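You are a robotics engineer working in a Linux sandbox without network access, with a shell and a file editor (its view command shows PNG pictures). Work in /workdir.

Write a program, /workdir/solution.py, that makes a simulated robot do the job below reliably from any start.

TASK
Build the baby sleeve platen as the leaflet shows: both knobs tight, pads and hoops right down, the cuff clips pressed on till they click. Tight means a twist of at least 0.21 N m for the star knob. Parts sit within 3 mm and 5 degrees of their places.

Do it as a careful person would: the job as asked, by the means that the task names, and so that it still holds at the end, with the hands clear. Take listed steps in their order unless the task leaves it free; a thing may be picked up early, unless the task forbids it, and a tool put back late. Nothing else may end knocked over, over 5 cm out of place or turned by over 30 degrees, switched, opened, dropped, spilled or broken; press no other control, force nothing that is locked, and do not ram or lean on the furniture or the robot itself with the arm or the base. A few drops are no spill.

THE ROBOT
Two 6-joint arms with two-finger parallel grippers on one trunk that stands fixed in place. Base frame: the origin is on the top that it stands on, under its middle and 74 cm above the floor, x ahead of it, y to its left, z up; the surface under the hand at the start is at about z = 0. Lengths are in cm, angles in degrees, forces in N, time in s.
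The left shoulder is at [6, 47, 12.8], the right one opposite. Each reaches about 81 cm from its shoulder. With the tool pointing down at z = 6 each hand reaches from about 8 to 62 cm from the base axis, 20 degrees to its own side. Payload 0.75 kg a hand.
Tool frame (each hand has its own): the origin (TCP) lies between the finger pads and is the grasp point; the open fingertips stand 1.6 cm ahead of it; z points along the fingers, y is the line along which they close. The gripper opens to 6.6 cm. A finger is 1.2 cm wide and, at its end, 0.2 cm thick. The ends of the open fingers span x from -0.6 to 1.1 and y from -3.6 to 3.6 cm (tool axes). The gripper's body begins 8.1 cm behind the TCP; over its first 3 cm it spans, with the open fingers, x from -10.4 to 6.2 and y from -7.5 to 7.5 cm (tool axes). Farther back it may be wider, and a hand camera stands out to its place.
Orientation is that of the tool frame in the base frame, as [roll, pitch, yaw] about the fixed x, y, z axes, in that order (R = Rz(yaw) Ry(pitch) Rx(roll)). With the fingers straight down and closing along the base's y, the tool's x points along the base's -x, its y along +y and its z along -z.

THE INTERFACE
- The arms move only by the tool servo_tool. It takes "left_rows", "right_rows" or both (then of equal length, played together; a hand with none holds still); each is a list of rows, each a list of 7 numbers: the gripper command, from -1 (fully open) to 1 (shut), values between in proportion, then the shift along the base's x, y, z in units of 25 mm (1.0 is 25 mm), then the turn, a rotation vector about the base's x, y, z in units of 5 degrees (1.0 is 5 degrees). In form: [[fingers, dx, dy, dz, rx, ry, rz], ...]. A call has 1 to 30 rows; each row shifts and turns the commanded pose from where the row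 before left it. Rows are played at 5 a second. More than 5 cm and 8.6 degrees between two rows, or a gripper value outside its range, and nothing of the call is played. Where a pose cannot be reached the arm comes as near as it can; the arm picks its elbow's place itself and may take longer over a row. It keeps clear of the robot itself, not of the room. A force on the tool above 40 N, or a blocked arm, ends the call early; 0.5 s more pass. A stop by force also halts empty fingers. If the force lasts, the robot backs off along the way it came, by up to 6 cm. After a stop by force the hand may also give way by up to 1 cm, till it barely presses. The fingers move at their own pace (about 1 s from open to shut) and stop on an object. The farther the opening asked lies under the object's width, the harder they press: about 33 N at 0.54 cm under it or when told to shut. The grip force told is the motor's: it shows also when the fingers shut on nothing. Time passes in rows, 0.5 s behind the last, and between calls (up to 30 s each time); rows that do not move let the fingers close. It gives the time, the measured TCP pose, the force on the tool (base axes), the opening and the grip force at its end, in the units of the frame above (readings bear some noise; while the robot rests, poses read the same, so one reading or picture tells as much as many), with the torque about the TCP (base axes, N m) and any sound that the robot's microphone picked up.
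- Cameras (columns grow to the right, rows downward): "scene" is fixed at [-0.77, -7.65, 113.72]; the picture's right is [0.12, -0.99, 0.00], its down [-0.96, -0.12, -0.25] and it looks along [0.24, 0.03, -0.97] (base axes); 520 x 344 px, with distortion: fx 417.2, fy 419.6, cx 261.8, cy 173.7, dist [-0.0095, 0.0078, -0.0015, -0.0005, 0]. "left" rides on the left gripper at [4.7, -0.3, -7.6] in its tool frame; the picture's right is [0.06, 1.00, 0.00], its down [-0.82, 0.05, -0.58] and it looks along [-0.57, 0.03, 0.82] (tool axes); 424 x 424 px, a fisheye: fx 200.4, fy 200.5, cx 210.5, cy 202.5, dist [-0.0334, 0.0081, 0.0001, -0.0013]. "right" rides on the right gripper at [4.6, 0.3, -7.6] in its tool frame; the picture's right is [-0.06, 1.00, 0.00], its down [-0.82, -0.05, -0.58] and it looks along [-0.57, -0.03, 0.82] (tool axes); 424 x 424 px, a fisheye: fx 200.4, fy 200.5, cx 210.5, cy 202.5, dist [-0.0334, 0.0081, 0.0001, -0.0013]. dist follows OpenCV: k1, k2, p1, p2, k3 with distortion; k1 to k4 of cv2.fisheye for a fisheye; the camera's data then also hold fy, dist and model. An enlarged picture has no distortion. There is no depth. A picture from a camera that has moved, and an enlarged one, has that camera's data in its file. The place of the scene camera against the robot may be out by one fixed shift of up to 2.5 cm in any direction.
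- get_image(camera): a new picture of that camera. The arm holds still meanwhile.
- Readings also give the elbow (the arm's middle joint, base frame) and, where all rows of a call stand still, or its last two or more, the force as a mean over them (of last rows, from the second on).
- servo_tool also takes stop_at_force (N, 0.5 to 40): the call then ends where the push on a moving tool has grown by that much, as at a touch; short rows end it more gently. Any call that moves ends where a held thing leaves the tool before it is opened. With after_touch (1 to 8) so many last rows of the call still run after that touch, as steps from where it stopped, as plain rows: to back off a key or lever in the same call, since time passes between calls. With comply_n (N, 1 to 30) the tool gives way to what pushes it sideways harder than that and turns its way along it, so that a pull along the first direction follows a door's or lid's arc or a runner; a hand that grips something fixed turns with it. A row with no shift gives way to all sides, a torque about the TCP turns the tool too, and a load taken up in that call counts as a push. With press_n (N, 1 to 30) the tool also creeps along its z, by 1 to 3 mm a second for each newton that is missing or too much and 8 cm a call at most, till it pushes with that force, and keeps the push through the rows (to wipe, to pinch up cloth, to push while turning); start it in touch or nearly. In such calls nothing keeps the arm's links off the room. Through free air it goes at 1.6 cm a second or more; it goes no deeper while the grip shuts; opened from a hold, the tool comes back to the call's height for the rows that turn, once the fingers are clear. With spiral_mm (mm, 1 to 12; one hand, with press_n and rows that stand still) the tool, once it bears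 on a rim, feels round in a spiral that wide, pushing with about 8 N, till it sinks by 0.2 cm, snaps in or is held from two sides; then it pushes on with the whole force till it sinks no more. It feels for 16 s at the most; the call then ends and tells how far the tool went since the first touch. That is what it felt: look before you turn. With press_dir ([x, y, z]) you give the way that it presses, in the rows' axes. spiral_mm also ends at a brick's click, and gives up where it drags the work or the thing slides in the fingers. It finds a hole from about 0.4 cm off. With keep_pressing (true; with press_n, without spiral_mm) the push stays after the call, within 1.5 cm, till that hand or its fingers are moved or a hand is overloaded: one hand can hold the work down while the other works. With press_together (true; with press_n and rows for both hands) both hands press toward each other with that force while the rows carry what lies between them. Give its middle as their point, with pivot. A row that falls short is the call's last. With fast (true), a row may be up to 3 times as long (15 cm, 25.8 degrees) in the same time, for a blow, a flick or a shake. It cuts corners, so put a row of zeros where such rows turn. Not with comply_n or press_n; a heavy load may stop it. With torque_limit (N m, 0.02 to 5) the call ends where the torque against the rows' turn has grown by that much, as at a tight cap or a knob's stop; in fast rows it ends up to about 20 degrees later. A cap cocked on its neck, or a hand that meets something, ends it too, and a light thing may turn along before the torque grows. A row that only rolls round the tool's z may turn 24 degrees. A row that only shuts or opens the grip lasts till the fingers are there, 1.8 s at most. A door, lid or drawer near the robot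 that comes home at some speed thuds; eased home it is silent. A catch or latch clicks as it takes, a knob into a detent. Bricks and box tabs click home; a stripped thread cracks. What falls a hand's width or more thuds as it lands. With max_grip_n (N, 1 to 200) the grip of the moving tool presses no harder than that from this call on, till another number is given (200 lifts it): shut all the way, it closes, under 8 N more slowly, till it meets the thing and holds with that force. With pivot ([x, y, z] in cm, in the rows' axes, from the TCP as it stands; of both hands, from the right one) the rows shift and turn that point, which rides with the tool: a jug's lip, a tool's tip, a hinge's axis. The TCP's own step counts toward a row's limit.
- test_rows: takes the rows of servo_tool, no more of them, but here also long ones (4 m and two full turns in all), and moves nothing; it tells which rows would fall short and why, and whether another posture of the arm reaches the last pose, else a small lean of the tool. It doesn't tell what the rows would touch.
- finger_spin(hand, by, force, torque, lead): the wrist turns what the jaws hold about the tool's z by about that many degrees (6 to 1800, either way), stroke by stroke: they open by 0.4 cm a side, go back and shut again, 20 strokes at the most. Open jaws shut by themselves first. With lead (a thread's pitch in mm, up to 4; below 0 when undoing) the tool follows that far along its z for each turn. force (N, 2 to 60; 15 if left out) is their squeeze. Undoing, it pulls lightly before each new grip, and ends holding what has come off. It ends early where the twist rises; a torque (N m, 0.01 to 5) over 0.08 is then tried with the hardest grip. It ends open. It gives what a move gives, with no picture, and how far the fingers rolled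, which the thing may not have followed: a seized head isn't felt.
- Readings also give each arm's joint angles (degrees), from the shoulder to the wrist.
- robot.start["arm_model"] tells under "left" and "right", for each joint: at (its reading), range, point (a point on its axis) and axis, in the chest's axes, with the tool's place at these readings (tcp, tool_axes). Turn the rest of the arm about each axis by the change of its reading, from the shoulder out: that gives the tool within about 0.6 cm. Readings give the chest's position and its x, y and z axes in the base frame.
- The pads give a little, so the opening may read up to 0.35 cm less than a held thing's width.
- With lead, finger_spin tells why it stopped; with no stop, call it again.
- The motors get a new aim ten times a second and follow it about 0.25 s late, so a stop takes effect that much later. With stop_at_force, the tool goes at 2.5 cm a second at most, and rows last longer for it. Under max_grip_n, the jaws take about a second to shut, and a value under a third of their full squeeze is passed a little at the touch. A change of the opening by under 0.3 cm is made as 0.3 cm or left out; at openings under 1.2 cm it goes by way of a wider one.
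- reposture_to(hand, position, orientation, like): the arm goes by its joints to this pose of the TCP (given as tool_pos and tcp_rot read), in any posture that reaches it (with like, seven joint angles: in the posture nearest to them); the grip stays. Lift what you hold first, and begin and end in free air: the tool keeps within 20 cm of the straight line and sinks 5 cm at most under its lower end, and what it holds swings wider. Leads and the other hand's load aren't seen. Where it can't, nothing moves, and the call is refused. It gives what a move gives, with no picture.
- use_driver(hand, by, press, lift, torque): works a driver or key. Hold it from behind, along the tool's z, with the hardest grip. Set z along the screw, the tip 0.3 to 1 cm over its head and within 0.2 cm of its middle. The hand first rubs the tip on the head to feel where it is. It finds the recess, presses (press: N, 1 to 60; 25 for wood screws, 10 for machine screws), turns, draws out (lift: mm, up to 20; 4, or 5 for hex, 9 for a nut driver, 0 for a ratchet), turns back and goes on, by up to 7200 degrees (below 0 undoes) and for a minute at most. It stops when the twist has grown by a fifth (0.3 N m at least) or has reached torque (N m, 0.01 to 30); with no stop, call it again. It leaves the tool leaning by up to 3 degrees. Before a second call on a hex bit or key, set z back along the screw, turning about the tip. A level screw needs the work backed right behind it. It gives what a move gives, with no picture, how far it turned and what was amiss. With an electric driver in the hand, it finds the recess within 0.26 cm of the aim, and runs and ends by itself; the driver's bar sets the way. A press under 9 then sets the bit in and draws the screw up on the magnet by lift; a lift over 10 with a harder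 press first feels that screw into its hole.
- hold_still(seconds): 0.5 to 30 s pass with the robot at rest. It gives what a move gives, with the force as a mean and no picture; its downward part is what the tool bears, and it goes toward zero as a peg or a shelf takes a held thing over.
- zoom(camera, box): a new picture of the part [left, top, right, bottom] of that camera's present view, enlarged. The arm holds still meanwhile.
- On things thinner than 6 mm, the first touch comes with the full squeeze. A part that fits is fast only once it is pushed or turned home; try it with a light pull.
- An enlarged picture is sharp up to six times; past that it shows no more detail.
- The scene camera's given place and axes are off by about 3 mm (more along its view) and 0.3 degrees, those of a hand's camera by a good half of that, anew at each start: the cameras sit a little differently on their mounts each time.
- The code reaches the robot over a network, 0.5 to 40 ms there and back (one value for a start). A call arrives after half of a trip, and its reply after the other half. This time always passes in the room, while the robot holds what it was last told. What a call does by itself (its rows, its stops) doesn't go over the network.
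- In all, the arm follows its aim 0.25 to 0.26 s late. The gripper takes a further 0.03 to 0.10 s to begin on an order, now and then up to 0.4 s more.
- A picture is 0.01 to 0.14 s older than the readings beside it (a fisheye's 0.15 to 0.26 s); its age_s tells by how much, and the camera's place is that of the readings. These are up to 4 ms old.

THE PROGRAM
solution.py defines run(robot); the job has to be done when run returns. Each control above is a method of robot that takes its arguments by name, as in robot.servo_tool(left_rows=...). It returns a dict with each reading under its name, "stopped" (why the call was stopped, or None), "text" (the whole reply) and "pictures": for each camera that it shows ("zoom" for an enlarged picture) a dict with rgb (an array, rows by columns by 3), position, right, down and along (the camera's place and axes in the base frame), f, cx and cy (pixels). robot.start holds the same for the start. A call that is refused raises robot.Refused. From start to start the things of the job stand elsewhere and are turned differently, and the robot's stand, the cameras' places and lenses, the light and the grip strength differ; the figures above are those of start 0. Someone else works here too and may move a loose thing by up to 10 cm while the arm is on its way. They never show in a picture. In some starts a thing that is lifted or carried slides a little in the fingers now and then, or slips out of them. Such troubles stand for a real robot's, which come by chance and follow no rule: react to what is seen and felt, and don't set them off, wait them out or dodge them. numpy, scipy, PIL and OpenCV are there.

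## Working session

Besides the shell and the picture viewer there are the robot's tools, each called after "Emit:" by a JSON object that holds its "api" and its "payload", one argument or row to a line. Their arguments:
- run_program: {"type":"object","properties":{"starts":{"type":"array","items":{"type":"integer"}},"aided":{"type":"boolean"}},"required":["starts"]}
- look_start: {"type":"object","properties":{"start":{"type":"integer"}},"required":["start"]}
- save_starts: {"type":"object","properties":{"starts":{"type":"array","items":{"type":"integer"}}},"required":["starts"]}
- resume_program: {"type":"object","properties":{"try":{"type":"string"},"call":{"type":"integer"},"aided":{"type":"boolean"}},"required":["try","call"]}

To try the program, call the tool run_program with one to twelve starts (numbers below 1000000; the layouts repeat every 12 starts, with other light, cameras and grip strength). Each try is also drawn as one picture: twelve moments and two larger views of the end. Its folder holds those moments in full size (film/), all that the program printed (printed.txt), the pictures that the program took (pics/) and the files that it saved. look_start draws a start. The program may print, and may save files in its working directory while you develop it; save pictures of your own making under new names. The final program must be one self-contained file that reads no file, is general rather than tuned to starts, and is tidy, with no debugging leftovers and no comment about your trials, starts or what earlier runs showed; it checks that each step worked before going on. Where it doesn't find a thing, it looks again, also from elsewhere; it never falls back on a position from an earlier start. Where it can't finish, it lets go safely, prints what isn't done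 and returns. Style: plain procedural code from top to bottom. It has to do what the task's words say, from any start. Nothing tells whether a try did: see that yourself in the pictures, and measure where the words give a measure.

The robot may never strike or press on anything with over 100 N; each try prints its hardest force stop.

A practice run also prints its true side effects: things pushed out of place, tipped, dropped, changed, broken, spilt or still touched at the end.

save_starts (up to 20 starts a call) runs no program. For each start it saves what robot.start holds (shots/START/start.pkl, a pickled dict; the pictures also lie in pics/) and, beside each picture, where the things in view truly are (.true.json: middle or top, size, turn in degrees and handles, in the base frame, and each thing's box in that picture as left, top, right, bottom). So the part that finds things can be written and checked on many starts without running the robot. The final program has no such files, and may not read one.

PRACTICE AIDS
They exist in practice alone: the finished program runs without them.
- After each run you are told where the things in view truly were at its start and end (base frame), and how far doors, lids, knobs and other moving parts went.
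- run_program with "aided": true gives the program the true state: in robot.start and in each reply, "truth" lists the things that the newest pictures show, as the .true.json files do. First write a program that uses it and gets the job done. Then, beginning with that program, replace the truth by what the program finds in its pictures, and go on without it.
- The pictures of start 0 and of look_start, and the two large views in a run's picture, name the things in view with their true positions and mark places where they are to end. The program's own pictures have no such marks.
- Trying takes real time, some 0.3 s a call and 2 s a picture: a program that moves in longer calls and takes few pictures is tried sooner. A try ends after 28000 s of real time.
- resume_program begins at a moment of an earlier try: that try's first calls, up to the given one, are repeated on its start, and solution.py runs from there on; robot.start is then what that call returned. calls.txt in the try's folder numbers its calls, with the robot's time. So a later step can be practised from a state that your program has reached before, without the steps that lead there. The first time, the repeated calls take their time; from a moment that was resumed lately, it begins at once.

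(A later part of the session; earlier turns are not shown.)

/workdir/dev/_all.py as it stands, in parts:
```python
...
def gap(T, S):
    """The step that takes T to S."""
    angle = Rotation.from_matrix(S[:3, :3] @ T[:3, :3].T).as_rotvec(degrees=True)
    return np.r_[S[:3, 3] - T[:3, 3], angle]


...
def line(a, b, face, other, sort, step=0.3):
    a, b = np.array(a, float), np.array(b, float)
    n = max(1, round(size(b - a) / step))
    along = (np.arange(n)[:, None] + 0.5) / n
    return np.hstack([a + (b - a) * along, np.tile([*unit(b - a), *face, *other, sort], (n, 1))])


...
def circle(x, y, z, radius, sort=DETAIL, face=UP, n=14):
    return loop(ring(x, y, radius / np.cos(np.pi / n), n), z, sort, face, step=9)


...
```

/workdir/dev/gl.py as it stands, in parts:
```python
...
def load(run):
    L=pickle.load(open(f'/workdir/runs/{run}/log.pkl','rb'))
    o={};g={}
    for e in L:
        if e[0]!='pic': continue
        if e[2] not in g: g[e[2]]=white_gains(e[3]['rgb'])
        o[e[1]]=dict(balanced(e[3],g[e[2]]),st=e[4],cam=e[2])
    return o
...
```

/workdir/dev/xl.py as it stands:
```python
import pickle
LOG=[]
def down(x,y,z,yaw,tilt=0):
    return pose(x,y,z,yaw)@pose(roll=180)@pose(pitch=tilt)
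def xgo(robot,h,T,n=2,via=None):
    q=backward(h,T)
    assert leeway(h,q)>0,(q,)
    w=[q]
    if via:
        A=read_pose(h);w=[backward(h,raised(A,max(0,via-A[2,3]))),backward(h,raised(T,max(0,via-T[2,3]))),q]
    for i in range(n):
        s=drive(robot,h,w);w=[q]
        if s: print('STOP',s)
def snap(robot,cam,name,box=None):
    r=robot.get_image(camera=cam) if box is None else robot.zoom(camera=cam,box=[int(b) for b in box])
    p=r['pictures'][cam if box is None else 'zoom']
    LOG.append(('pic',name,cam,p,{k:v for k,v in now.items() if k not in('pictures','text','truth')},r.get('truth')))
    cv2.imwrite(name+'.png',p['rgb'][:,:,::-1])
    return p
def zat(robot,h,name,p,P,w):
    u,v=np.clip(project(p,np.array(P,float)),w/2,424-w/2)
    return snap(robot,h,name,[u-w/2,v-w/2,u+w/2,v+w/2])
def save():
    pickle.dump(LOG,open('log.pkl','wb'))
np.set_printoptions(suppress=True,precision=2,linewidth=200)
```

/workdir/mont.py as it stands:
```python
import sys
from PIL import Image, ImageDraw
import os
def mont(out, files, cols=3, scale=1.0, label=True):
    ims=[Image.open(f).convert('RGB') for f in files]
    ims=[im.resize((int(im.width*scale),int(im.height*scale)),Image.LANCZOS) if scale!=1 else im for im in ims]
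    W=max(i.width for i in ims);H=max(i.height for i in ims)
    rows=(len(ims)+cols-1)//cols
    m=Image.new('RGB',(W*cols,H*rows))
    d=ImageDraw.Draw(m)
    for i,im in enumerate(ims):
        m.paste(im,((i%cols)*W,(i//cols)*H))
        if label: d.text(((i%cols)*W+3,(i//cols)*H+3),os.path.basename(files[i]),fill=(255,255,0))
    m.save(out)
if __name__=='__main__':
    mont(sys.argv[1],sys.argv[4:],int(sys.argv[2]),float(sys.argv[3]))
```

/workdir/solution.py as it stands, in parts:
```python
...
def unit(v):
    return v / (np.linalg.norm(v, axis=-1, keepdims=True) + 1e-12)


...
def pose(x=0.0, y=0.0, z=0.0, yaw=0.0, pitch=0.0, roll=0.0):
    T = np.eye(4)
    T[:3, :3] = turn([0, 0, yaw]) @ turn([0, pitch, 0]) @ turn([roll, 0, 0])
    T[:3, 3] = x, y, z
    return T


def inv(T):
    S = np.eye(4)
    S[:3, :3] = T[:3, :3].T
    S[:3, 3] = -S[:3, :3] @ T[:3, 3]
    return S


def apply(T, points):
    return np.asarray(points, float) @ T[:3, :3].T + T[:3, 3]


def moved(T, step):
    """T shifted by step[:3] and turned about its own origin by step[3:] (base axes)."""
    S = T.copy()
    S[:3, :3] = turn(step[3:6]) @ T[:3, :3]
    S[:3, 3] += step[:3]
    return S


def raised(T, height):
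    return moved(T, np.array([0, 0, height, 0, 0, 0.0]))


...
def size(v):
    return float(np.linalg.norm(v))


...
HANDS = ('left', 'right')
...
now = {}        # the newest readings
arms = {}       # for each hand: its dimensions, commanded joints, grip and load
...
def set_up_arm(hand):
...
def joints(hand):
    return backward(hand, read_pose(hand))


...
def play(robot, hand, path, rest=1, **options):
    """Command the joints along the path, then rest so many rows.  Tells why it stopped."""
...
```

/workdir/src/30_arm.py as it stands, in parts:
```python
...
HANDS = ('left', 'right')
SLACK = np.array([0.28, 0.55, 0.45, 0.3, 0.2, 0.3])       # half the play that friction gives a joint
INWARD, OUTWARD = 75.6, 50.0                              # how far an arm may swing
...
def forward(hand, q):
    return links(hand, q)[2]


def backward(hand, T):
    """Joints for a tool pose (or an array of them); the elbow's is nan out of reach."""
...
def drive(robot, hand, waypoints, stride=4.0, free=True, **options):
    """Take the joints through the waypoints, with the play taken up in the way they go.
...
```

Emit:
{"api": "run_program", "payload": {
  "starts": [0]
}}

```text
start 0: the program ran to its end; ended at 143 s after 174 calls; force stops 0; side effects: none; picture: runs/011_start0/film.png
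truly, at the start (base frame, cm): platen base middle [20.5, -1.9, 3.2], turned 94.0 degrees; bed riser middle [28.1, 26.2, 1.5], turned -87.0 degrees; sleeve bed middle [18.5, 25.5, 0.8], turned -81.0 degrees; bed pad middle [44.2, 3.2, 0.5], turned -171.0 degrees; small hoop middle [44.4, 30.7, 0.7], turned 171.0 degrees; bed riser middle [1.6, -26.8, 1.5], turned -70.0 degrees; sleeve bed middle [23.1, -33.6, 0.8], turned -85.0 degrees; bed pad middle [34.9, -15.5, 0.5], turned -100.0 degrees; small hoop middle [38.7, -35.5, 0.7], turned 175.0 degrees; bridge bar middle [42.7, -18.2, 0.5], turned -180.0 degrees; cuff clip middle [34.6, 42.1, 0.8], turned -172.0 degrees; star knob middle [46.5, 46.5, 1.2], turned -146.0 degrees; cuff clip middle [38.8, -48.4, 0.8], turned -112.0 degrees; star knob middle [44.9, -48.5, 1.2], turned -3.0 degrees; folded teal shirt middle [36.2, 89.7, 6.5], turned -90.0 degrees
truly, at the end (base frame, cm): platen base middle [20.5, -1.9, 3.2], turned 94.0 degrees; bed riser middle [28.1, 26.2, 1.5], turned -87.0 degrees; sleeve bed middle [18.5, 25.5, 0.8], turned -81.0 degrees; bed pad middle [44.2, 3.2, 0.5], turned -171.0 degrees; small hoop middle [44.4, 30.7, 0.7], turned 171.0 degrees; bed riser middle [1.6, -26.8, 1.5], turned -70.0 degrees; sleeve bed middle [23.1, -33.6, 0.8], turned -85.0 degrees; bed pad middle [34.9, -15.5, 0.5], turned -100.0 degrees; small hoop middle [38.7, -35.5, 0.7], turned 175.0 degrees; bridge bar middle [42.7, -18.2, 0.5], turned -180.0 degrees; cuff clip middle [34.6, 42.1, 0.8], turned -172.0 degrees; cuff clip middle [38.8, -48.4, 0.8], turned -112.0 degrees; star knob middle [44.9, -48.5, 1.2], turned -3.0 degrees; leaflet middle [65.3, -0.6, 13.3], turned -87.0 degrees
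[-0.25 -3.7  99.22  0.2  85.48 -0.17] [0.2, -3.7, 0.0, 99.3, -0.2, 85.5, 0.1] [ 0.  0.  0.  0. -0. -0.]
[ 0.34 -3.75 99.33 -0.2  85.52  0.25] [0.3, -3.7, 0.0, 99.4, -0.2, 85.5, 0.2] [ 0.  0.  0.  0.  0. -0.]
first [-0.05  0.07 -0.21 -0.01  0.22  0.3 ]
0 [ 0.14  0.24 -0.14  0.3   0.42  0.16] [-0.22  0.1   0.27  0.16 -0.46 -0.07] [ 0.09  0.04 -0.15 -0.38  0.27  0.25]
1 [ 0.12 -0.19  0.37  0.49 -0.53 -0.17] [-0.23 -0.05 -0.19 -0.27  0.32  0.05] [ 0.3   0.13 -0.02  0.05 -0.11  0.01]
2 [-0.05  0.1  -0.09  0.13  0.15  0.16] [ 0.03  0.01  0.22 -0.37 -0.21 -0.05] [-0.03 -0.14 -0.16  0.47  0.2  -0.1 ]
3 [ 0.04 -0.24  0.07 -0.11 -0.06  0.04] [-0.15 -0.06 -0.09  0.   -0.17 -0.18] [-0.13  0.12  0.29  0.11  0.18 -0.17]
4 [ 0.02  0.25  0.12 -0.3  -0.08 -0.01] [ 0.15 -0.08 -0.16  0.24  0.17  0.3 ] [-0.06 -0.01  0.04 -0.45 -0.36 -0.14]
5 [ 0.08 -0.18 -0.08  0.37  0.2   0.28] [-0.01 -0.07  0.23 -0.23 -0.37 -0.19] [-0.13  0.26 -0.36  0.43  0.46 -0.03]
6 [ 0.13  0.21 -0.24 -0.23  0.07  0.43] [-0.07 -0.24  0.46  0.01 -0.45 -0.22] [ 0.01 -0.22 -0.09  0.09  0.2  -0.25]
7 [ 0.03  0.08 -0.17 -0.29  0.03  0.27] [ 0.1   0.13 -0.06  0.41  0.02 -0.21] [ 0.1   0.08  0.09 -0.63  0.04  0.  ]
8 [-0.15  0.24 -0.27  0.61  0.1  -0.15] [-0.03  0.03  0.08 -0.42 -0.02  0.19] [ 0.19 -0.33  0.19  0.04 -0.34  0.21]
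9 [-0.13 -0.02 -0.08  0.29  0.42 -0.21] [ 0.06  0.11  0.17 -0.48 -0.43  0.02] [-0.16 -0.   -0.08  0.39  0.41  0.13]
10 [ 0.05 -0.31  0.14 -0.21 -0.12 -0.34] [-0.    0.29 -0.39  0.46  0.27  0.18] [-0.01  0.07  0.35 -0.64 -0.54 -0.01]
11 [ 0.25  0.14 -0.3   0.27  0.33 -0.07] [-0.16 -0.09  0.13 -0.34 -0.02  0.16] [ 0.02 -0.12  0.15  0.52 -0.35 -0.05]
12 [-0.2  -0.31  0.3   0.25  0.07 -0.08] [ 0.08  0.29 -0.51 -0.55  0.1  -0.14] [-0.05 -0.01  0.41  0.53 -0.12  0.11]
13 [ 0.03  0.21 -0.33 -0.53  0.25 -0.2 ] [ 0.22 -0.18  0.21  0.31 -0.15  0.41] [ 0.05 -0.08 -0.15 -0.51  0.15  0.02]
rms [[0.13 0.09 0.11 0.27 0.31 0.22]
 [0.15 0.1  0.1  0.22 0.3  0.21]
 [0.13 0.1  0.14 0.35 0.38 0.19]]
down [ 0.09  0.09 -0.02  0.09 -0.63 -0.15]
down [-0.22  0.05 -0.14  0.26  0.5  -0.06]
down [ 0.26 -0.03 -0.05 -0.06 -0.37  0.05]
down [-0.15 -0.   -0.2  -0.14  0.39  0.24]
down [ 0.14 -0.03  0.22 -0.01 -0.46 -0.25]
down [-0.23 -0.04  0.17 -0.08  0.08  0.24]
down [ 0.06  0.14  0.    0.02 -0.1  -0.15]
down [-0.12 -0.04 -0.17  0.12  0.54 -0.06]
-1 6.6
-0.5 5.0
0 3.3
0.5 1.6
1 0.0
```

```bash
cd /workdir && cat > dev/e5.py <<'E'
def run(robot):
    now.update(robot.start)
    for h in HANDS: set_up_arm(h)
    D={}
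    for h,T0 in (('left',down(24,8,14,120)),('right',down(24,-28,14,200))):
        xgo(robot,h,T0,1);a0=arms[h]['aim'].copy();R=[]
        def cmd(a,n=1,rest=0):
            play(robot,h,np.linspace(arms[h]['aim'],a,n+1)[1:],rest=rest)
            R.append(np.r_[a-a0,joints(h)-a0,now['t'],now[h+'_wrist_force'],now[h+'_ft_torque']])
        x=0
        for d,n in((.1,12),(-.1,24),(.1,24)):
            for i in range(n): x+=d;cmd(a0+x)
        for d,n in((-.3,8),(.3,8)):
            for i in range(n): x+=d;cmd(a0+x)
        for i in range(6): x+=2*(-1)**(i+1);cmd(a0+x);cmd(a0+x)
        for i in range(6): x+=2*(-1)**(i+1);cmd(a0+x,n=6);cmd(a0+x)
        D[h]=np.array(R)
        xgo(robot,h,down(35,47*arms[h]['side'],20,180),1)
    pickle.dump(D,open('D.pkl','wb'))
E
cat src/[0-9]*.py dev/xl.py dev/e5.py > solution.py; python3 -c "import matplotlib" ; python3 mont.py m2.png 4 1 runs/011_start0/{other0_0,other1_0,other2_0,other0_1,other1_1,other2_1,fing0,fing2,fing4,fing0_0,fing2_0,fing4_0}.png
```

```text
Traceback (most recent call last):
  File "<string>", line 1, in <module>
    import matplotlib
ModuleNotFoundError: No module named 'matplotlib'
```

Emit:
{"api": "run_program", "payload": {
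  "starts": [0,5]
}}

```text
start 0: the program ran to its end; ended at 171 s after 204 calls; force stops 0; side effects: none; picture: runs/012_start0/film.png
truly, at the start (base frame, cm): platen base middle [20.5, -1.9, 3.2], turned 94.0 degrees; bed riser middle [28.1, 26.2, 1.5], turned -87.0 degrees; sleeve bed middle [18.5, 25.5, 0.8], turned -81.0 degrees; bed pad middle [44.2, 3.2, 0.5], turned -171.0 degrees; small hoop middle [44.4, 30.7, 0.7], turned 171.0 degrees; bed riser middle [1.6, -26.8, 1.5], turned -70.0 degrees; sleeve bed middle [23.1, -33.6, 0.8], turned -85.0 degrees; bed pad middle [34.9, -15.5, 0.5], turned -100.0 degrees; small hoop middle [38.7, -35.5, 0.7], turned 175.0 degrees; bridge bar middle [42.7, -18.2, 0.5], turned -180.0 degrees; cuff clip middle [34.6, 42.1, 0.8], turned -172.0 degrees; star knob middle [46.5, 46.5, 1.2], turned -146.0 degrees; cuff clip middle [38.8, -48.4, 0.8], turned -112.0 degrees; star knob middle [44.9, -48.5, 1.2], turned -3.0 degrees; folded teal shirt middle [36.2, 89.7, 6.5], turned -90.0 degrees
truly, at the end (base frame, cm): platen base middle [20.5, -1.9, 3.2], turned 94.0 degrees; bed riser middle [28.1, 26.2, 1.5], turned -87.0 degrees; sleeve bed middle [18.5, 25.5, 0.8], turned -81.0 degrees; bed pad middle [44.2, 3.2, 0.5], turned -171.0 degrees; small hoop middle [44.4, 30.7, 0.7], turned 171.0 degrees; bed riser middle [1.6, -26.8, 1.5], turned -70.0 degrees; sleeve bed middle [23.1, -33.6, 0.8], turned -85.0 degrees; bed pad middle [34.9, -15.5, 0.5], turned -100.0 degrees; small hoop middle [38.7, -35.5, 0.7], turned 175.0 degrees; bridge bar middle [42.7, -18.2, 0.5], turned -180.0 degrees; cuff clip middle [34.6, 42.1, 0.8], turned -172.0 degrees; star knob middle [46.5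, 46.5, 1.2], turned -146.0 degrees; cuff clip middle [38.8, -48.4, 0.8], turned -112.0 degrees; star knob middle [44.9, -48.5, 1.2], turned -3.0 degrees; folded teal shirt middle [36.2, 89.7, 6.5], turned -90.0 degrees

start 5: the program ran to its end; ended at 168 s after 204 calls; force stops 0; side effects: none; picture: runs/012_start5/film.png
truly, at the start (base frame, cm): platen base middle [25.5, 1.7, 3.2], turned -90.0 degrees; bed riser middle [30.7, 29.5, 1.5], turned -100.0 degrees; sleeve bed middle [12.8, 26.9, 0.8], turned 57.0 degrees; bed pad middle [36.5, 8.6, 0.5], turned -89.0 degrees; small hoop middle [49.6, 29.8, 0.7], turned 84.0 degrees; bed riser middle [29.6, -20.3, 1.5], turned -96.0 degrees; sleeve bed middle [20.0, -24.3, 0.8], turned -92.0 degrees; bed pad middle [45.2, -7.7, 0.5], turned 55.0 degrees; small hoop middle [45.2, -26.1, 0.7], turned 179.0 degrees; bridge bar middle [45.6, 8.9, 0.5], turned -29.0 degrees; cuff clip middle [23.2, 50.2, 0.8], turned -135.0 degrees; star knob middle [33.2, 43.9, 1.2], turned -3.0 degrees; cuff clip middle [30.7, -34.4, 0.8], turned 153.0 degrees; star knob middle [39.1, -39.4, 1.2], turned 10.0 degrees; leaflet middle [65.8, -4.2, 13.3], turned -92.0 degrees
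truly, at the end (base frame, cm): platen base middle [25.5, 1.7, 3.2], turned -90.0 degrees; bed riser middle [30.7, 29.5, 1.5], turned -100.0 degrees; sleeve bed middle [12.8, 26.9, 0.8], turned 57.0 degrees; bed pad middle [36.5, 8.6, 0.5], turned -89.0 degrees; small hoop middle [49.6, 29.8, 0.7], turned 84.0 degrees; bed riser middle [29.6, -20.3, 1.5], turned -96.0 degrees; sleeve bed middle [20.0, -24.3, 0.8], turned -92.0 degrees; bed pad middle [45.2, -7.7, 0.5], turned 55.0 degrees; small hoop middle [45.2, -26.1, 0.7], turned 179.0 degrees; bridge bar middle [45.6, 8.9, 0.5], turned -29.0 degrees; cuff clip middle [23.2, 50.2, 0.8], turned -135.0 degrees; star knob middle [33.2, 43.9, 1.2], turned -3.0 degrees; cuff clip middle [30.7, -34.4, 0.8], turned 153.0 degrees; star knob middle [39.1, -39.4, 1.2], turned 10.0 degrees
```

View /workdir/m2.png

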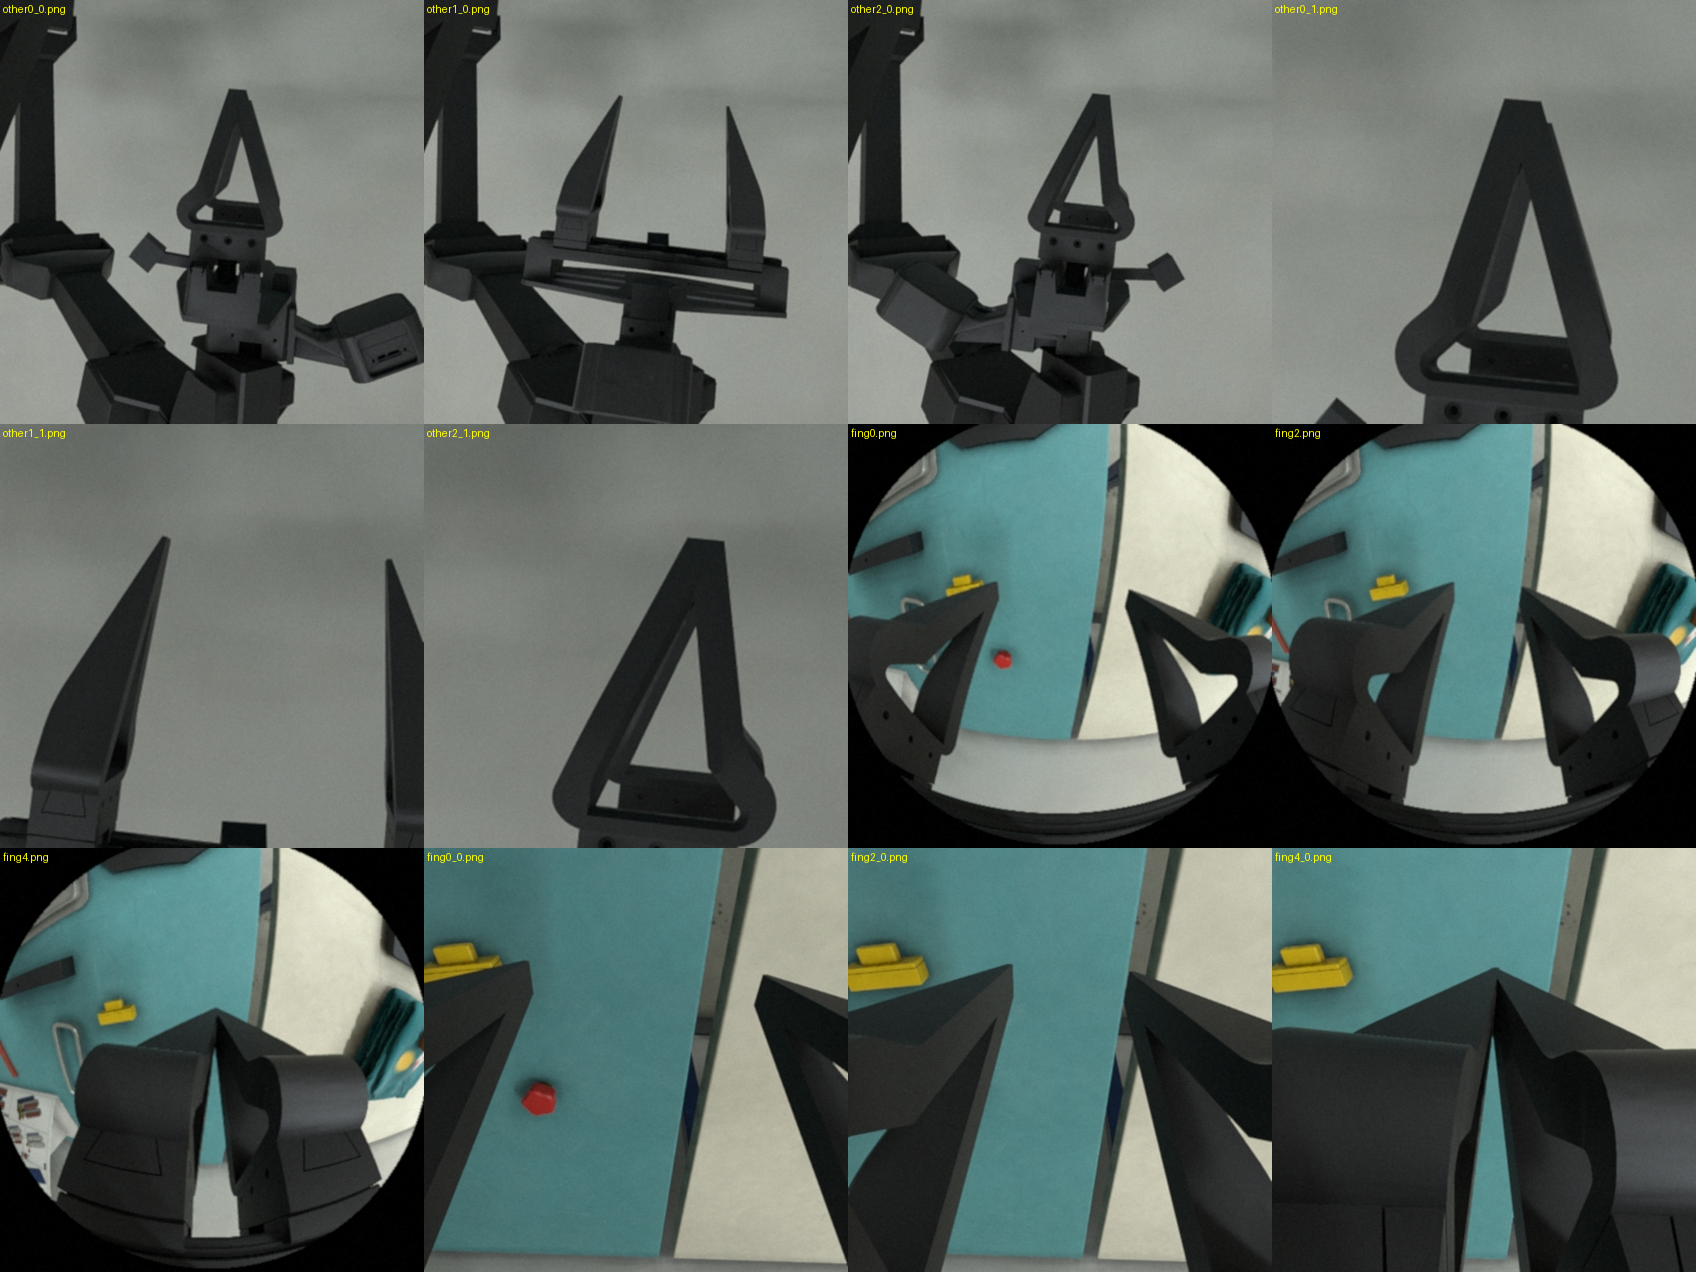

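```bash
cd /workdir && cat > dev/p1.py <<'E'
import pickle,numpy as np,cv2
np.set_printoptions(suppress=True,precision=2,linewidth=220)
im=np.full((6*200,1800,3),255,np.uint8)
cols=[(0,0,255),(255,0,0),(0,150,0),(0,140,255)];k=0
for r in ('012_start0','012_start5'):
  D=pickle.load(open(f'runs/{r}/D.pkl','rb'))
  for h in D:
    d=D[h];lag=d[:,:6]-d[:,6:12]
    up=lag[48:60].mean(0);dn=lag[26:36].mean(0)
    print(r,h,'half',(up-dn)/2,'mid',(up+dn)/2,'sd',lag[48:60].std(0))
    for j in range(6):
        pts=np.c_[np.arange(len(d))*18+5,j*200+100-(lag[:,j]-(up+dn)[j]/2)*130].astype(np.int32)
        cv2.polylines(im,[pts],False,cols[k],1,cv2.LINE_AA)
        for p in pts: cv2.circle(im,tuple(map(int,p)),2,cols[k],-1)
        for v in(-.5,0,.5): cv2.line(im,(0,int(j*200+100-v*130)),(1800,int(j*200+100-v*130)),(200,200,200))
    k+=1
cv2.imwrite('m.png',im)
print(d[36:60,6:12].T)
E
python3 dev/p1.py
```

```text
012_start0 left half [0.3  0.75 0.09 0.08 0.15 0.29] mid [-0.03 -0.37  0.11 -0.36 -0.25 -0.01] sd [0.08 0.08 0.15 0.1  0.14 0.12]
012_start0 right half [ 0.19  0.31  0.4   0.19  0.05 -0.04] mid [-0.    0.09 -0.18  0.21 -0.1   0.32] sd [0.07 0.13 0.08 0.09 0.12 0.1 ]
012_start5 left half [0.28 0.69 0.18 0.09 0.14 0.16] mid [-0.11  0.18 -0.07 -0.27 -0.01 -0.21] sd [0.06 0.08 0.13 0.08 0.16 0.07]
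012_start5 right half [0.18 0.42 0.42 0.12 0.15 0.07] mid [-0.11 -0.52  0.2  -0.37 -0.36  0.2 ] sd [0.16 0.09 0.09 0.11 0.08 0.2 ]
[[-0.96 -1.03 -0.88 -0.85 -0.83 -0.72 -0.6  -0.54 -0.5  -0.46 -0.05 -0.09  0.23  0.2   0.43  0.44  0.47  0.69  0.68  0.63  0.72  0.81  0.85  0.8 ]
 [-0.19 -0.24 -0.28 -0.31 -0.28 -0.31 -0.3  -0.3  -0.17 -0.17 -0.19 -0.08  0.26  0.45  0.45  0.48  0.55  0.65  0.78  0.81  0.81  1.13  1.33  1.3 ]
 [-1.   -1.03 -1.   -0.94 -0.96 -0.99 -0.97 -0.86 -0.85 -0.69 -0.49 -0.5  -0.43 -0.4  -0.36 -0.35 -0.23 -0.02 -0.01  0.12  0.43  0.46  0.47  0.66]
 [-0.62 -0.52 -0.49 -0.4  -0.31 -0.32 -0.32 -0.21  0.1   0.05  0.09  0.41  0.35  0.39  0.34  0.72  0.81  0.71  1.09  1.13  1.18  1.14  1.47  1.56]
 [-0.74 -0.7  -0.6  -0.44 -0.49 -0.21 -0.23 -0.3  -0.03 -0.05 -0.14 -0.06  0.34  0.43  0.53  0.75  0.74  0.7   0.83  0.98  0.98  1.22  1.4   1.42]
 [-1.37 -1.47 -1.24 -1.23 -1.24 -1.13 -1.   -0.37 -0.33 -0.28  0.03 -0.01  0.13  0.09  0.24  0.34  0.24  0.48  0.46  0.41  0.47  0.57  0.61  0.53]]
```

View /workdir/m.png

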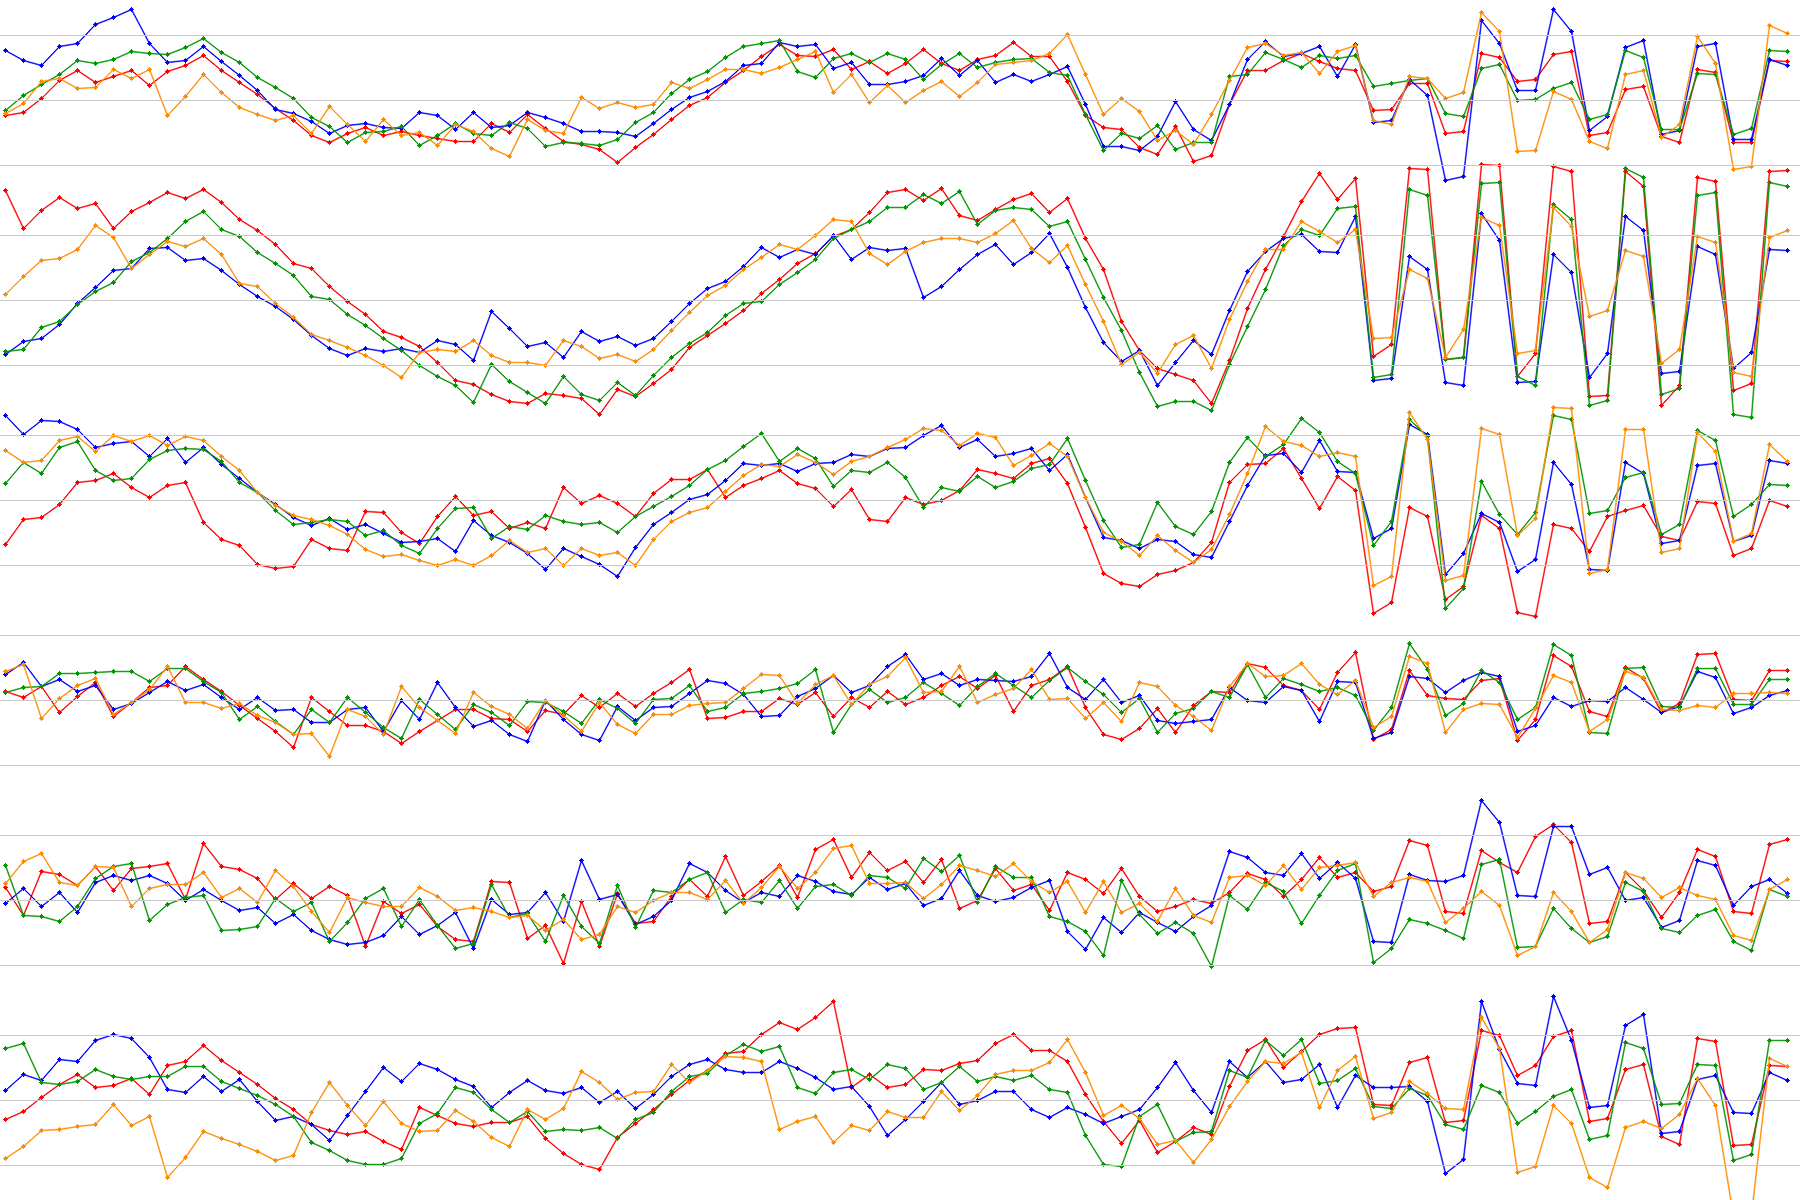

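```bash
cd /workdir && sed -i 's/^SLACK = np.array(\[0.28, 0.55, 0.45, 0.3, 0.2, 0.3\])  /SLACK = np.array([0.22, 0.5, 0.25, 0.06, 0.08, 0.15])/' src/30_arm.py && cat > dev/e6.py <<'E'
def steer(robot,h,T,point,loose=.45,tol=.04,n=12,vt=.1):
    goal=backward(h,T);want=apply(T,point);es=[]
    for i in range(n+1):
        q=joints(h);e=want-apply(forward(h,q),point);es.append(e*10)
        keep=np.abs(goal-q)[3:]<loose
        if i==n or (keep.all() and size(e[:2])<tol and abs(e[2])<vt): break
        t=goal.copy();t[3:][keep]=q[3:][keep]
        for _ in range(2):
            P=np.array([apply(S,point) for S in forward(h,t+np.vstack([np.zeros(6),np.eye(6)[:3]*.01]))])
            t[:3]+=np.linalg.solve((P[1:]-P[0]).T/.01,want-P[0])
        drive(robot,h,[t],rest=0)
    return np.array(es)
def run(robot):
    now.update(robot.start)
    for h in HANDS: set_up_arm(h)
    rng=np.random.default_rng(0)
    for h,T0 in (('left',down(24,8,14,120)),('right',down(28,-3,12,200))):
        xgo(robot,h,T0,1)
        for k in range(10):
            T=moved(T0,rng.normal(size=6)*[.2,.2,.2,.5,.5,.5]);pt=np.array([4.5,0,2.])
            es=steer(robot,h,T,pt)
            d=steer(robot,h,raised(T,-.4),pt,loose=1.2,n=1)
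            print(len(es)-1,np.hypot(es[:,0],es[:,1]).round(1),'down',d[-1].round(1))
        xgo(robot,h,down(35,47*arms[h]['side'],20,180),1)
E
cat src/[0-9]*.py dev/xl.py dev/e6.py > solution.py
cat > dev/g_fing.py <<'E'
from gl import *
P=load('011_start0')
def ray(p,uv):
    x=(uv[0]+.5-p['cx'])/p['f'];y=(uv[1]+.5-p['cy'])/p.get('fy',p['f'])
    if p.get('model')=='fisheye':
        x,y=cv2.fisheye.undistortPoints(np.array([[[x,y]]]),np.eye(3),np.array(p['dist'],float))[0,0]
    return unit(x*p['right']+y*p['down']+p['along'])
def tool(p,h='left'):
    r,pi,y=p['st'][h+'_tcp_rot'];return pose(*p['st'][h+'_tool_pos'],y,pi,r)
def tri(obs,sgn):
    A=np.zeros((3,3));b=np.zeros(3)
    for n,uv in obs:
        p=P[n];Ti=inv(tool(p));o=apply(Ti,p['position'])-[0,sgn*p['st']['left_grip_width']/2,0];d=Ti[:3,:3]@ray(p,uv)
        M=np.eye(3)-np.outer(d,d);A+=M;b+=M@o
    return np.linalg.solve(A,b)
if __name__=='__main__':
  print('L tip +x',tri([('fing0_0',(528-424,961-848)),('fing2_0',(1012-848,964-848)),('fing4_0',(1496-1272,968-848))],-1))
  print('L tip -x',tri([('fing0_0',(533-424,993-848)),('fing2_0',(1013-848,996-848))],-1))
  print('R tip +x',tri([('fing0_0',(763-424,975-848)),('fing2_0',(1130-848,971-848)),('fing4_0',(1496-1272,968-848))],1))
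  print('R tip -x',tri([('fing0_0',(754-424,1005-848)),('fing2_0',(1124-848,1002-848))],1))
  # side view: intersect with the near finger's plane
  def plane(n,pts,ax,val):
    p=P[n];Ti=inv(tool(p,'right'));o=apply(Ti,p['position']);print(n,'eye',o)
    o0=None
    for uv in pts:
        d=Ti[:3,:3]@ray(p,uv);x=o+d*(np.sign(o[ax])*val-o[ax])/d[ax]
        o0=x if o0 is None else o0
        print('  ',uv,x-o0)
  plane('other0_1',[(233,99),(269,101),(163,303),(123,355),(346,378),(333,330),(248,165),(153,395),(312,415)],1,3.3)
  plane('other0_0',[(230,89),(246,90),(129,252),(150,232),(165,256),(148,272),(177,285),(297,285),(400,293),(424,345),(366,382),(190,350),(293,370)],1,0.01)
  plane('other1_0',[(622-424,96),(728-424,106),(572-424,165),(556-424,210),(600-424,215),(524-424,238),(788-424,268),(786-424,317),(553-424,243),(580-424,345),(680-424,355)],0,0.01)
E
python3 dev/g_fing.py
```

```text
L tip +x [0.93 0.29 1.34]
L tip -x [-0.16  0.26  1.55]
R tip +x [0.88 0.31 1.45]
R tip -x [-0.1   0.3   1.44]
other0_1 eye [ 0.46 34.98 -0.87]
   (233, 99) [0. 0. 0.]
   (269, 101) [-0.99  0.   -0.01]
   (163, 303) [ 1.63  0.   -5.55]
   (123, 355) [ 2.62  0.   -6.95]
   (346, 378) [-3.34  0.   -7.32]
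   (333, 330) [-2.95  0.   -6.08]
   (248, 165) [-0.49  0.   -1.78]
   (153, 395) [ 1.77  0.   -7.95]
   (312, 415) [-2.47  0.   -8.31]
other0_0 eye [ 0.46 34.98 -0.87]
   (230, 89) [0. 0. 0.]
   (246, 90) [-1.01  0.   -0.02]
   (129, 252) [  5.68   0.   -10.17]
   (150, 232) [ 4.49  0.   -8.95]
   (165, 256) [  3.5    0.   -10.33]
   (148, 272) [  4.46   0.   -11.3 ]
   (177, 285) [  2.68   0.   -11.99]
   (297, 285) [ -4.59   0.   -11.73]
   (400, 293) [-10.9    0.   -11.98]
   (424, 345) [-12.37   0.   -14.94]
   (366, 382) [ -8.88   0.   -17.14]
   (190, 350) [  1.7    0.   -15.67]
   (293, 370) [ -4.49   0.   -16.6 ]
other1_0 eye [-35.05   0.91  -0.43]
   (198, 96) [0. 0. 0.]
   (304, 106) [ 0.   -6.73 -0.19]
   (148, 165) [ 0.    2.78 -4.46]
   (132, 210) [ 0.    3.53 -7.23]
   (176, 215) [ 0.    0.83 -7.38]
   (100, 238) [ 0.    5.32 -9.  ]
   (364, 268) [  0.   -10.91  -9.88]
   (362, 317) [  0.   -10.89 -12.77]
   (129, 243) [ 0.    3.55 -9.2 ]
   (156, 345) [  0.     1.44 -15.  ]
   (256, 355) [  0.    -4.56 -15.27]
```

Emit:
{"api": "run_program", "payload": {
  "starts": [0]
}}

```text
start 0: the program ran to its end; ended at 130 s after 161 calls; force stops 0; side effects: none; picture: runs/013_start0/film.png
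truly, at the start (base frame, cm): platen base middle [20.5, -1.9, 3.2], turned 94.0 degrees; bed riser middle [28.1, 26.2, 1.5], turned -87.0 degrees; sleeve bed middle [18.5, 25.5, 0.8], turned -81.0 degrees; bed pad middle [44.2, 3.2, 0.5], turned -171.0 degrees; small hoop middle [44.4, 30.7, 0.7], turned 171.0 degrees; bed riser middle [1.6, -26.8, 1.5], turned -70.0 degrees; sleeve bed middle [23.1, -33.6, 0.8], turned -85.0 degrees; bed pad middle [34.9, -15.5, 0.5], turned -100.0 degrees; small hoop middle [38.7, -35.5, 0.7], turned 175.0 degrees; bridge bar middle [42.7, -18.2, 0.5], turned -180.0 degrees; cuff clip middle [34.6, 42.1, 0.8], turned -172.0 degrees; star knob middle [46.5, 46.5, 1.2], turned -146.0 degrees; cuff clip middle [38.8, -48.4, 0.8], turned -112.0 degrees; star knob middle [44.9, -48.5, 1.2], turned -3.0 degrees; folded teal shirt middle [36.2, 89.7, 6.5], turned -90.0 degrees
truly, at the end (base frame, cm): platen base middle [20.5, -1.9, 3.2], turned 94.0 degrees; bed riser middle [28.1, 26.2, 1.5], turned -87.0 degrees; sleeve bed middle [18.5, 25.5, 0.8], turned -81.0 degrees; bed pad middle [44.2, 3.2, 0.5], turned -171.0 degrees; small hoop middle [44.4, 30.7, 0.7], turned 171.0 degrees; bed riser middle [1.6, -26.8, 1.5], turned -70.0 degrees; sleeve bed middle [23.1, -33.6, 0.8], turned -85.0 degrees; bed pad middle [34.9, -15.5, 0.5], turned -100.0 degrees; small hoop middle [38.7, -35.5, 0.7], turned 175.0 degrees; bridge bar middle [42.7, -18.2, 0.5], turned -180.0 degrees; cuff clip middle [34.6, 42.1, 0.8], turned -172.0 degrees; star knob middle [46.5, 46.5, 1.2], turned -146.0 degrees; cuff clip middle [38.8, -48.4, 0.8], turned -112.0 degrees; star knob middle [44.9, -48.5, 1.2], turned -3.0 degrees; folded teal shirt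 middle [36.2, 89.7, 6.5], turned -90.0 degrees
4 [3.4 0.9 1.3 1.4 0.4] down [-0.5  0.4 -1.1]
7 [3.1 0.7 0.5 0.6 0.6 1.2 0.7 0.3] down [-0.2 -0.2 -0. ]
3 [7.8 1.8 0.6 0.2] down [ 0.3  0.6 -2. ]
4 [6.5 1.1 0.7 0.8 0.2] down [ 0.7 -0.  -1.4]
2 [2.9 1.1 0.3] down [-0.1  0.2 -2.1]
9 [4.1 1.1 0.6 0.6 0.6 1.1 1.  0.4 0.5 0.4] down [ 0.4  0.1 -0.2]
4 [1.  0.8 0.4 1.1 0.3] down [-0.5 -0.3 -0.3]
6 [3.1 1.7 0.8 0.6 0.9 0.7 0.4] down [-1.2  0.7 -0.6]
12 [1.9 1.1 0.5 1.  0.8 2.5 0.5 2.1 1.3 1.3 1.  0.6 0.9] down [-0.2 -0.2 -1.2]
7 [5.9 2.  1.4 0.6 0.8 0.6 1.  0.4] down [-0.9  0.2  0.4]
12 [0.8 0.8 1.2 0.7 0.9 1.  0.4 0.5 1.2 0.4 1.6 0.9 1. ] down [ 0.8  0.7 -0.6]
4 [7.1 3.1 1.6 1.9 0.3] down [ 0.8 -0.2 -4.6]
2 [4.  1.2 0.4] down [ 0.   0.4 -3.2]
12 [6.9 2.9 0.9 0.9 1.3 1.4 1.2 1.3 1.2 0.3 0.2 2.4 0.5] down [ 0.5  1.7 -0.4]
4 [2.5 1.5 1.3 0.4 0.4] down [ 0.1 -1.  -4.1]
5 [2.  3.  0.8 1.7 0.3 0.1] down [ 0.2 -0.  -3.8]
12 [4.6 0.3 0.9 0.6 0.4 0.7 1.3 0.3 0.9 0.5 1.1 1.  1.1] down [ 0.2  1.  -2.4]
8 [0.4 1.7 1.8 0.6 1.1 1.3 0.8 1.5 0.3] down [ 0.4  0.3 -0.1]
8 [5.3 2.7 2.2 1.4 0.9 0.8 1.  1.4 0.1] down [ 0.2 -0.5 -2.5]
12 [6.8 2.5 0.3 2.6 0.6 2.9 0.3 2.2 0.8 1.5 0.6 0.5 1.6] down [ 0.6  0.3 -0.4]
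```

```bash
cd /workdir && cat > dev/p2.py <<'E'
from gl import *
now.update(pickle.load(open('shots/0/start.pkl','rb')))
for h in HANDS: set_up_arm(h)
exec(open('dev/xl.py').read())
D=pickle.load(open('runs/012_start0/D.pkl','rb'))
im=np.full((6*200,1800,3),255,np.uint8)
for k,(h,T0) in enumerate((('left',down(24,8,14,120)),('right',down(24,-28,14,200)))):
    d=D[h];q0=backward(h,T0);lag=d[:,:6]-d[:,6:12];tau=[]
    for r in d:
        q=q0+r[6:12];F=forward(h,q+np.vstack([np.zeros(6),np.eye(6)*.01]))
        J=np.array([gap(F[0],S) for S in F[1:]])/.01;J[:,:3]*=.01*180/np.pi
        tau.append(-J@r[13:19])
    tau=np.array(tau)
    for j in range(6):
        A=np.c_[lag[:,j],np.ones(len(d)),d[:,6+j]];c=np.linalg.lstsq(A,tau[:,j],rcond=None)[0]
        print(h,j,c,'resid deg',np.std(tau[:,j]-A@c)/abs(c[0]))
        for y,col in((lag[:,j]-lag[:,j].mean(),(0,0,255)),((tau[:,j]-tau[:,j].mean())/tau[:,j].std()*lag[:,j].std(),(255,0,0))):
            cv2.polylines(im,[np.c_[np.arange(len(d))*9+k*900,j*200+100-y*100].astype(np.int32)],False,col,1,cv2.LINE_AA)
cv2.imwrite('m.png',im)
E
python3 dev/p2.py
```

```text
left 0 [0.27 0.   0.01] resid deg 0.8129242100815258
left 1 [ 0.51  0.12 -0.14] resid deg 0.4793183702891436
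left 2 [0.52 0.03 0.05] resid deg 0.6797797792097283
left 3 [0.25 0.07 0.05] resid deg 0.44493627537949576
left 4 [ 0.34  0.12 -0.17] resid deg 0.4580982556664049
left 5 [ 0.09 -0.01  0.01] resid deg 0.2438450590546678
right 0 [ 0.15 -0.01  0.03] resid deg 0.933059779752013
right 1 [ 0.55 -0.08  0.04] resid deg 0.2751555898177232
right 2 [ 0.79  0.18 -0.08] resid deg 0.28410545838832585
right 3 [ 0.28 -0.05  0.04] resid deg 0.3946437664298426
right 4 [ 0.16  0.07 -0.03] resid deg 0.7379409038300181
right 5 [ 0.05 -0.02  0.01] resid deg 0.548165904837289
```

```bash
cd /workdir && cat > dev/e7.py <<'E'
def run(robot):
    now.update(robot.start)
    for h in HANDS: set_up_arm(h)
    h='right';T0=down(28,-3,12,200)
    xgo(robot,h,T0,1);R=[]
    def cmd(a,n=1,rest=0):
        play(robot,h,np.linspace(arms[h]['aim'],a,n+1)[1:],rest=rest)
        R.append(np.r_[a-a0,joints(h)-a0])
    a0=arms[h]['aim'].copy()
    for j in (0,1,2,4):
        for sg,n in((1,14),(-1,28),(1,14)):
            for i in range(n): cmd(arms[h]['aim']+np.eye(6)[j]*sg*(.05,.08,.08,0,.05)[j])
    pickle.dump(np.array(R),open('D.pkl','wb'))
E
cat src/[0-9]*.py dev/xl.py dev/e7.py > solution.py
cat > dev/p3.py <<'E'
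import pickle,numpy as np,cv2,sys
d=pickle.load(open(f'runs/{sys.argv[1]}/D.pkl','rb'));im=np.full((6*170,1500,3),255,np.uint8);w=1500/len(d)
for j in range(6):
    for v in(-.5,0,.5): cv2.line(im,(0,int(j*170+85-v*80)),(1800,int(j*170+85-v*80)),(200,200,200))
    for y,col in((d[:,j],(0,0,255)),(d[:,6+j]-d[:,6+j].mean(),(255,0,0))):
        cv2.polylines(im,[np.c_[np.arange(len(d))*w,j*170+85-y*80].astype(np.int32)],False,col,1,cv2.LINE_AA)
cv2.imwrite('m.png',im)
E
```

```text
(no output)
```

Emit:
{"api": "run_program", "payload": {
  "starts": [0]
}}

```text
start 0: the program ran to its end; ended at 168 s after 225 calls; force stops 0; side effects: none; picture: runs/014_start0/film.png
truly, at the start (base frame, cm): platen base middle [20.5, -1.9, 3.2], turned 94.0 degrees; bed riser middle [28.1, 26.2, 1.5], turned -87.0 degrees; sleeve bed middle [18.5, 25.5, 0.8], turned -81.0 degrees; bed pad middle [44.2, 3.2, 0.5], turned -171.0 degrees; small hoop middle [44.4, 30.7, 0.7], turned 171.0 degrees; bed riser middle [1.6, -26.8, 1.5], turned -70.0 degrees; sleeve bed middle [23.1, -33.6, 0.8], turned -85.0 degrees; bed pad middle [34.9, -15.5, 0.5], turned -100.0 degrees; small hoop middle [38.7, -35.5, 0.7], turned 175.0 degrees; bridge bar middle [42.7, -18.2, 0.5], turned -180.0 degrees; cuff clip middle [34.6, 42.1, 0.8], turned -172.0 degrees; star knob middle [46.5, 46.5, 1.2], turned -146.0 degrees; cuff clip middle [38.8, -48.4, 0.8], turned -112.0 degrees; star knob middle [44.9, -48.5, 1.2], turned -3.0 degrees; folded teal shirt middle [36.2, 89.7, 6.5], turned -90.0 degrees
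truly, at the end (base frame, cm): platen base middle [20.5, -1.9, 3.2], turned 94.0 degrees; bed riser middle [28.1, 26.2, 1.5], turned -87.0 degrees; sleeve bed middle [18.5, 25.5, 0.8], turned -81.0 degrees; bed pad middle [44.2, 3.2, 0.5], turned -171.0 degrees; small hoop middle [44.4, 30.7, 0.7], turned 171.0 degrees; bed riser middle [1.6, -26.8, 1.5], turned -70.0 degrees; sleeve bed middle [23.1, -33.6, 0.8], turned -85.0 degrees; bed pad middle [34.9, -15.5, 0.5], turned -100.0 degrees; small hoop middle [38.7, -35.5, 0.7], turned 175.0 degrees; bridge bar middle [42.7, -18.2, 0.5], turned -180.0 degrees; cuff clip middle [34.6, 42.1, 0.8], turned -172.0 degrees; star knob middle [46.5, 46.5, 1.2], turned -146.0 degrees; cuff clip middle [38.8, -48.4, 0.8], turned -112.0 degrees; star knob middle [44.9, -48.5, 1.2], turned -3.0 degrees; leaflet middle [65.3, -0.6, 13.3], turned -87.0 degrees; folded teal shirt middle [36.2, 89.7, 6.5], turned -90.0 degrees
```

```bash
cd /workdir && python3 dev/p3.py 014_start0
```

```text
(no output)
```

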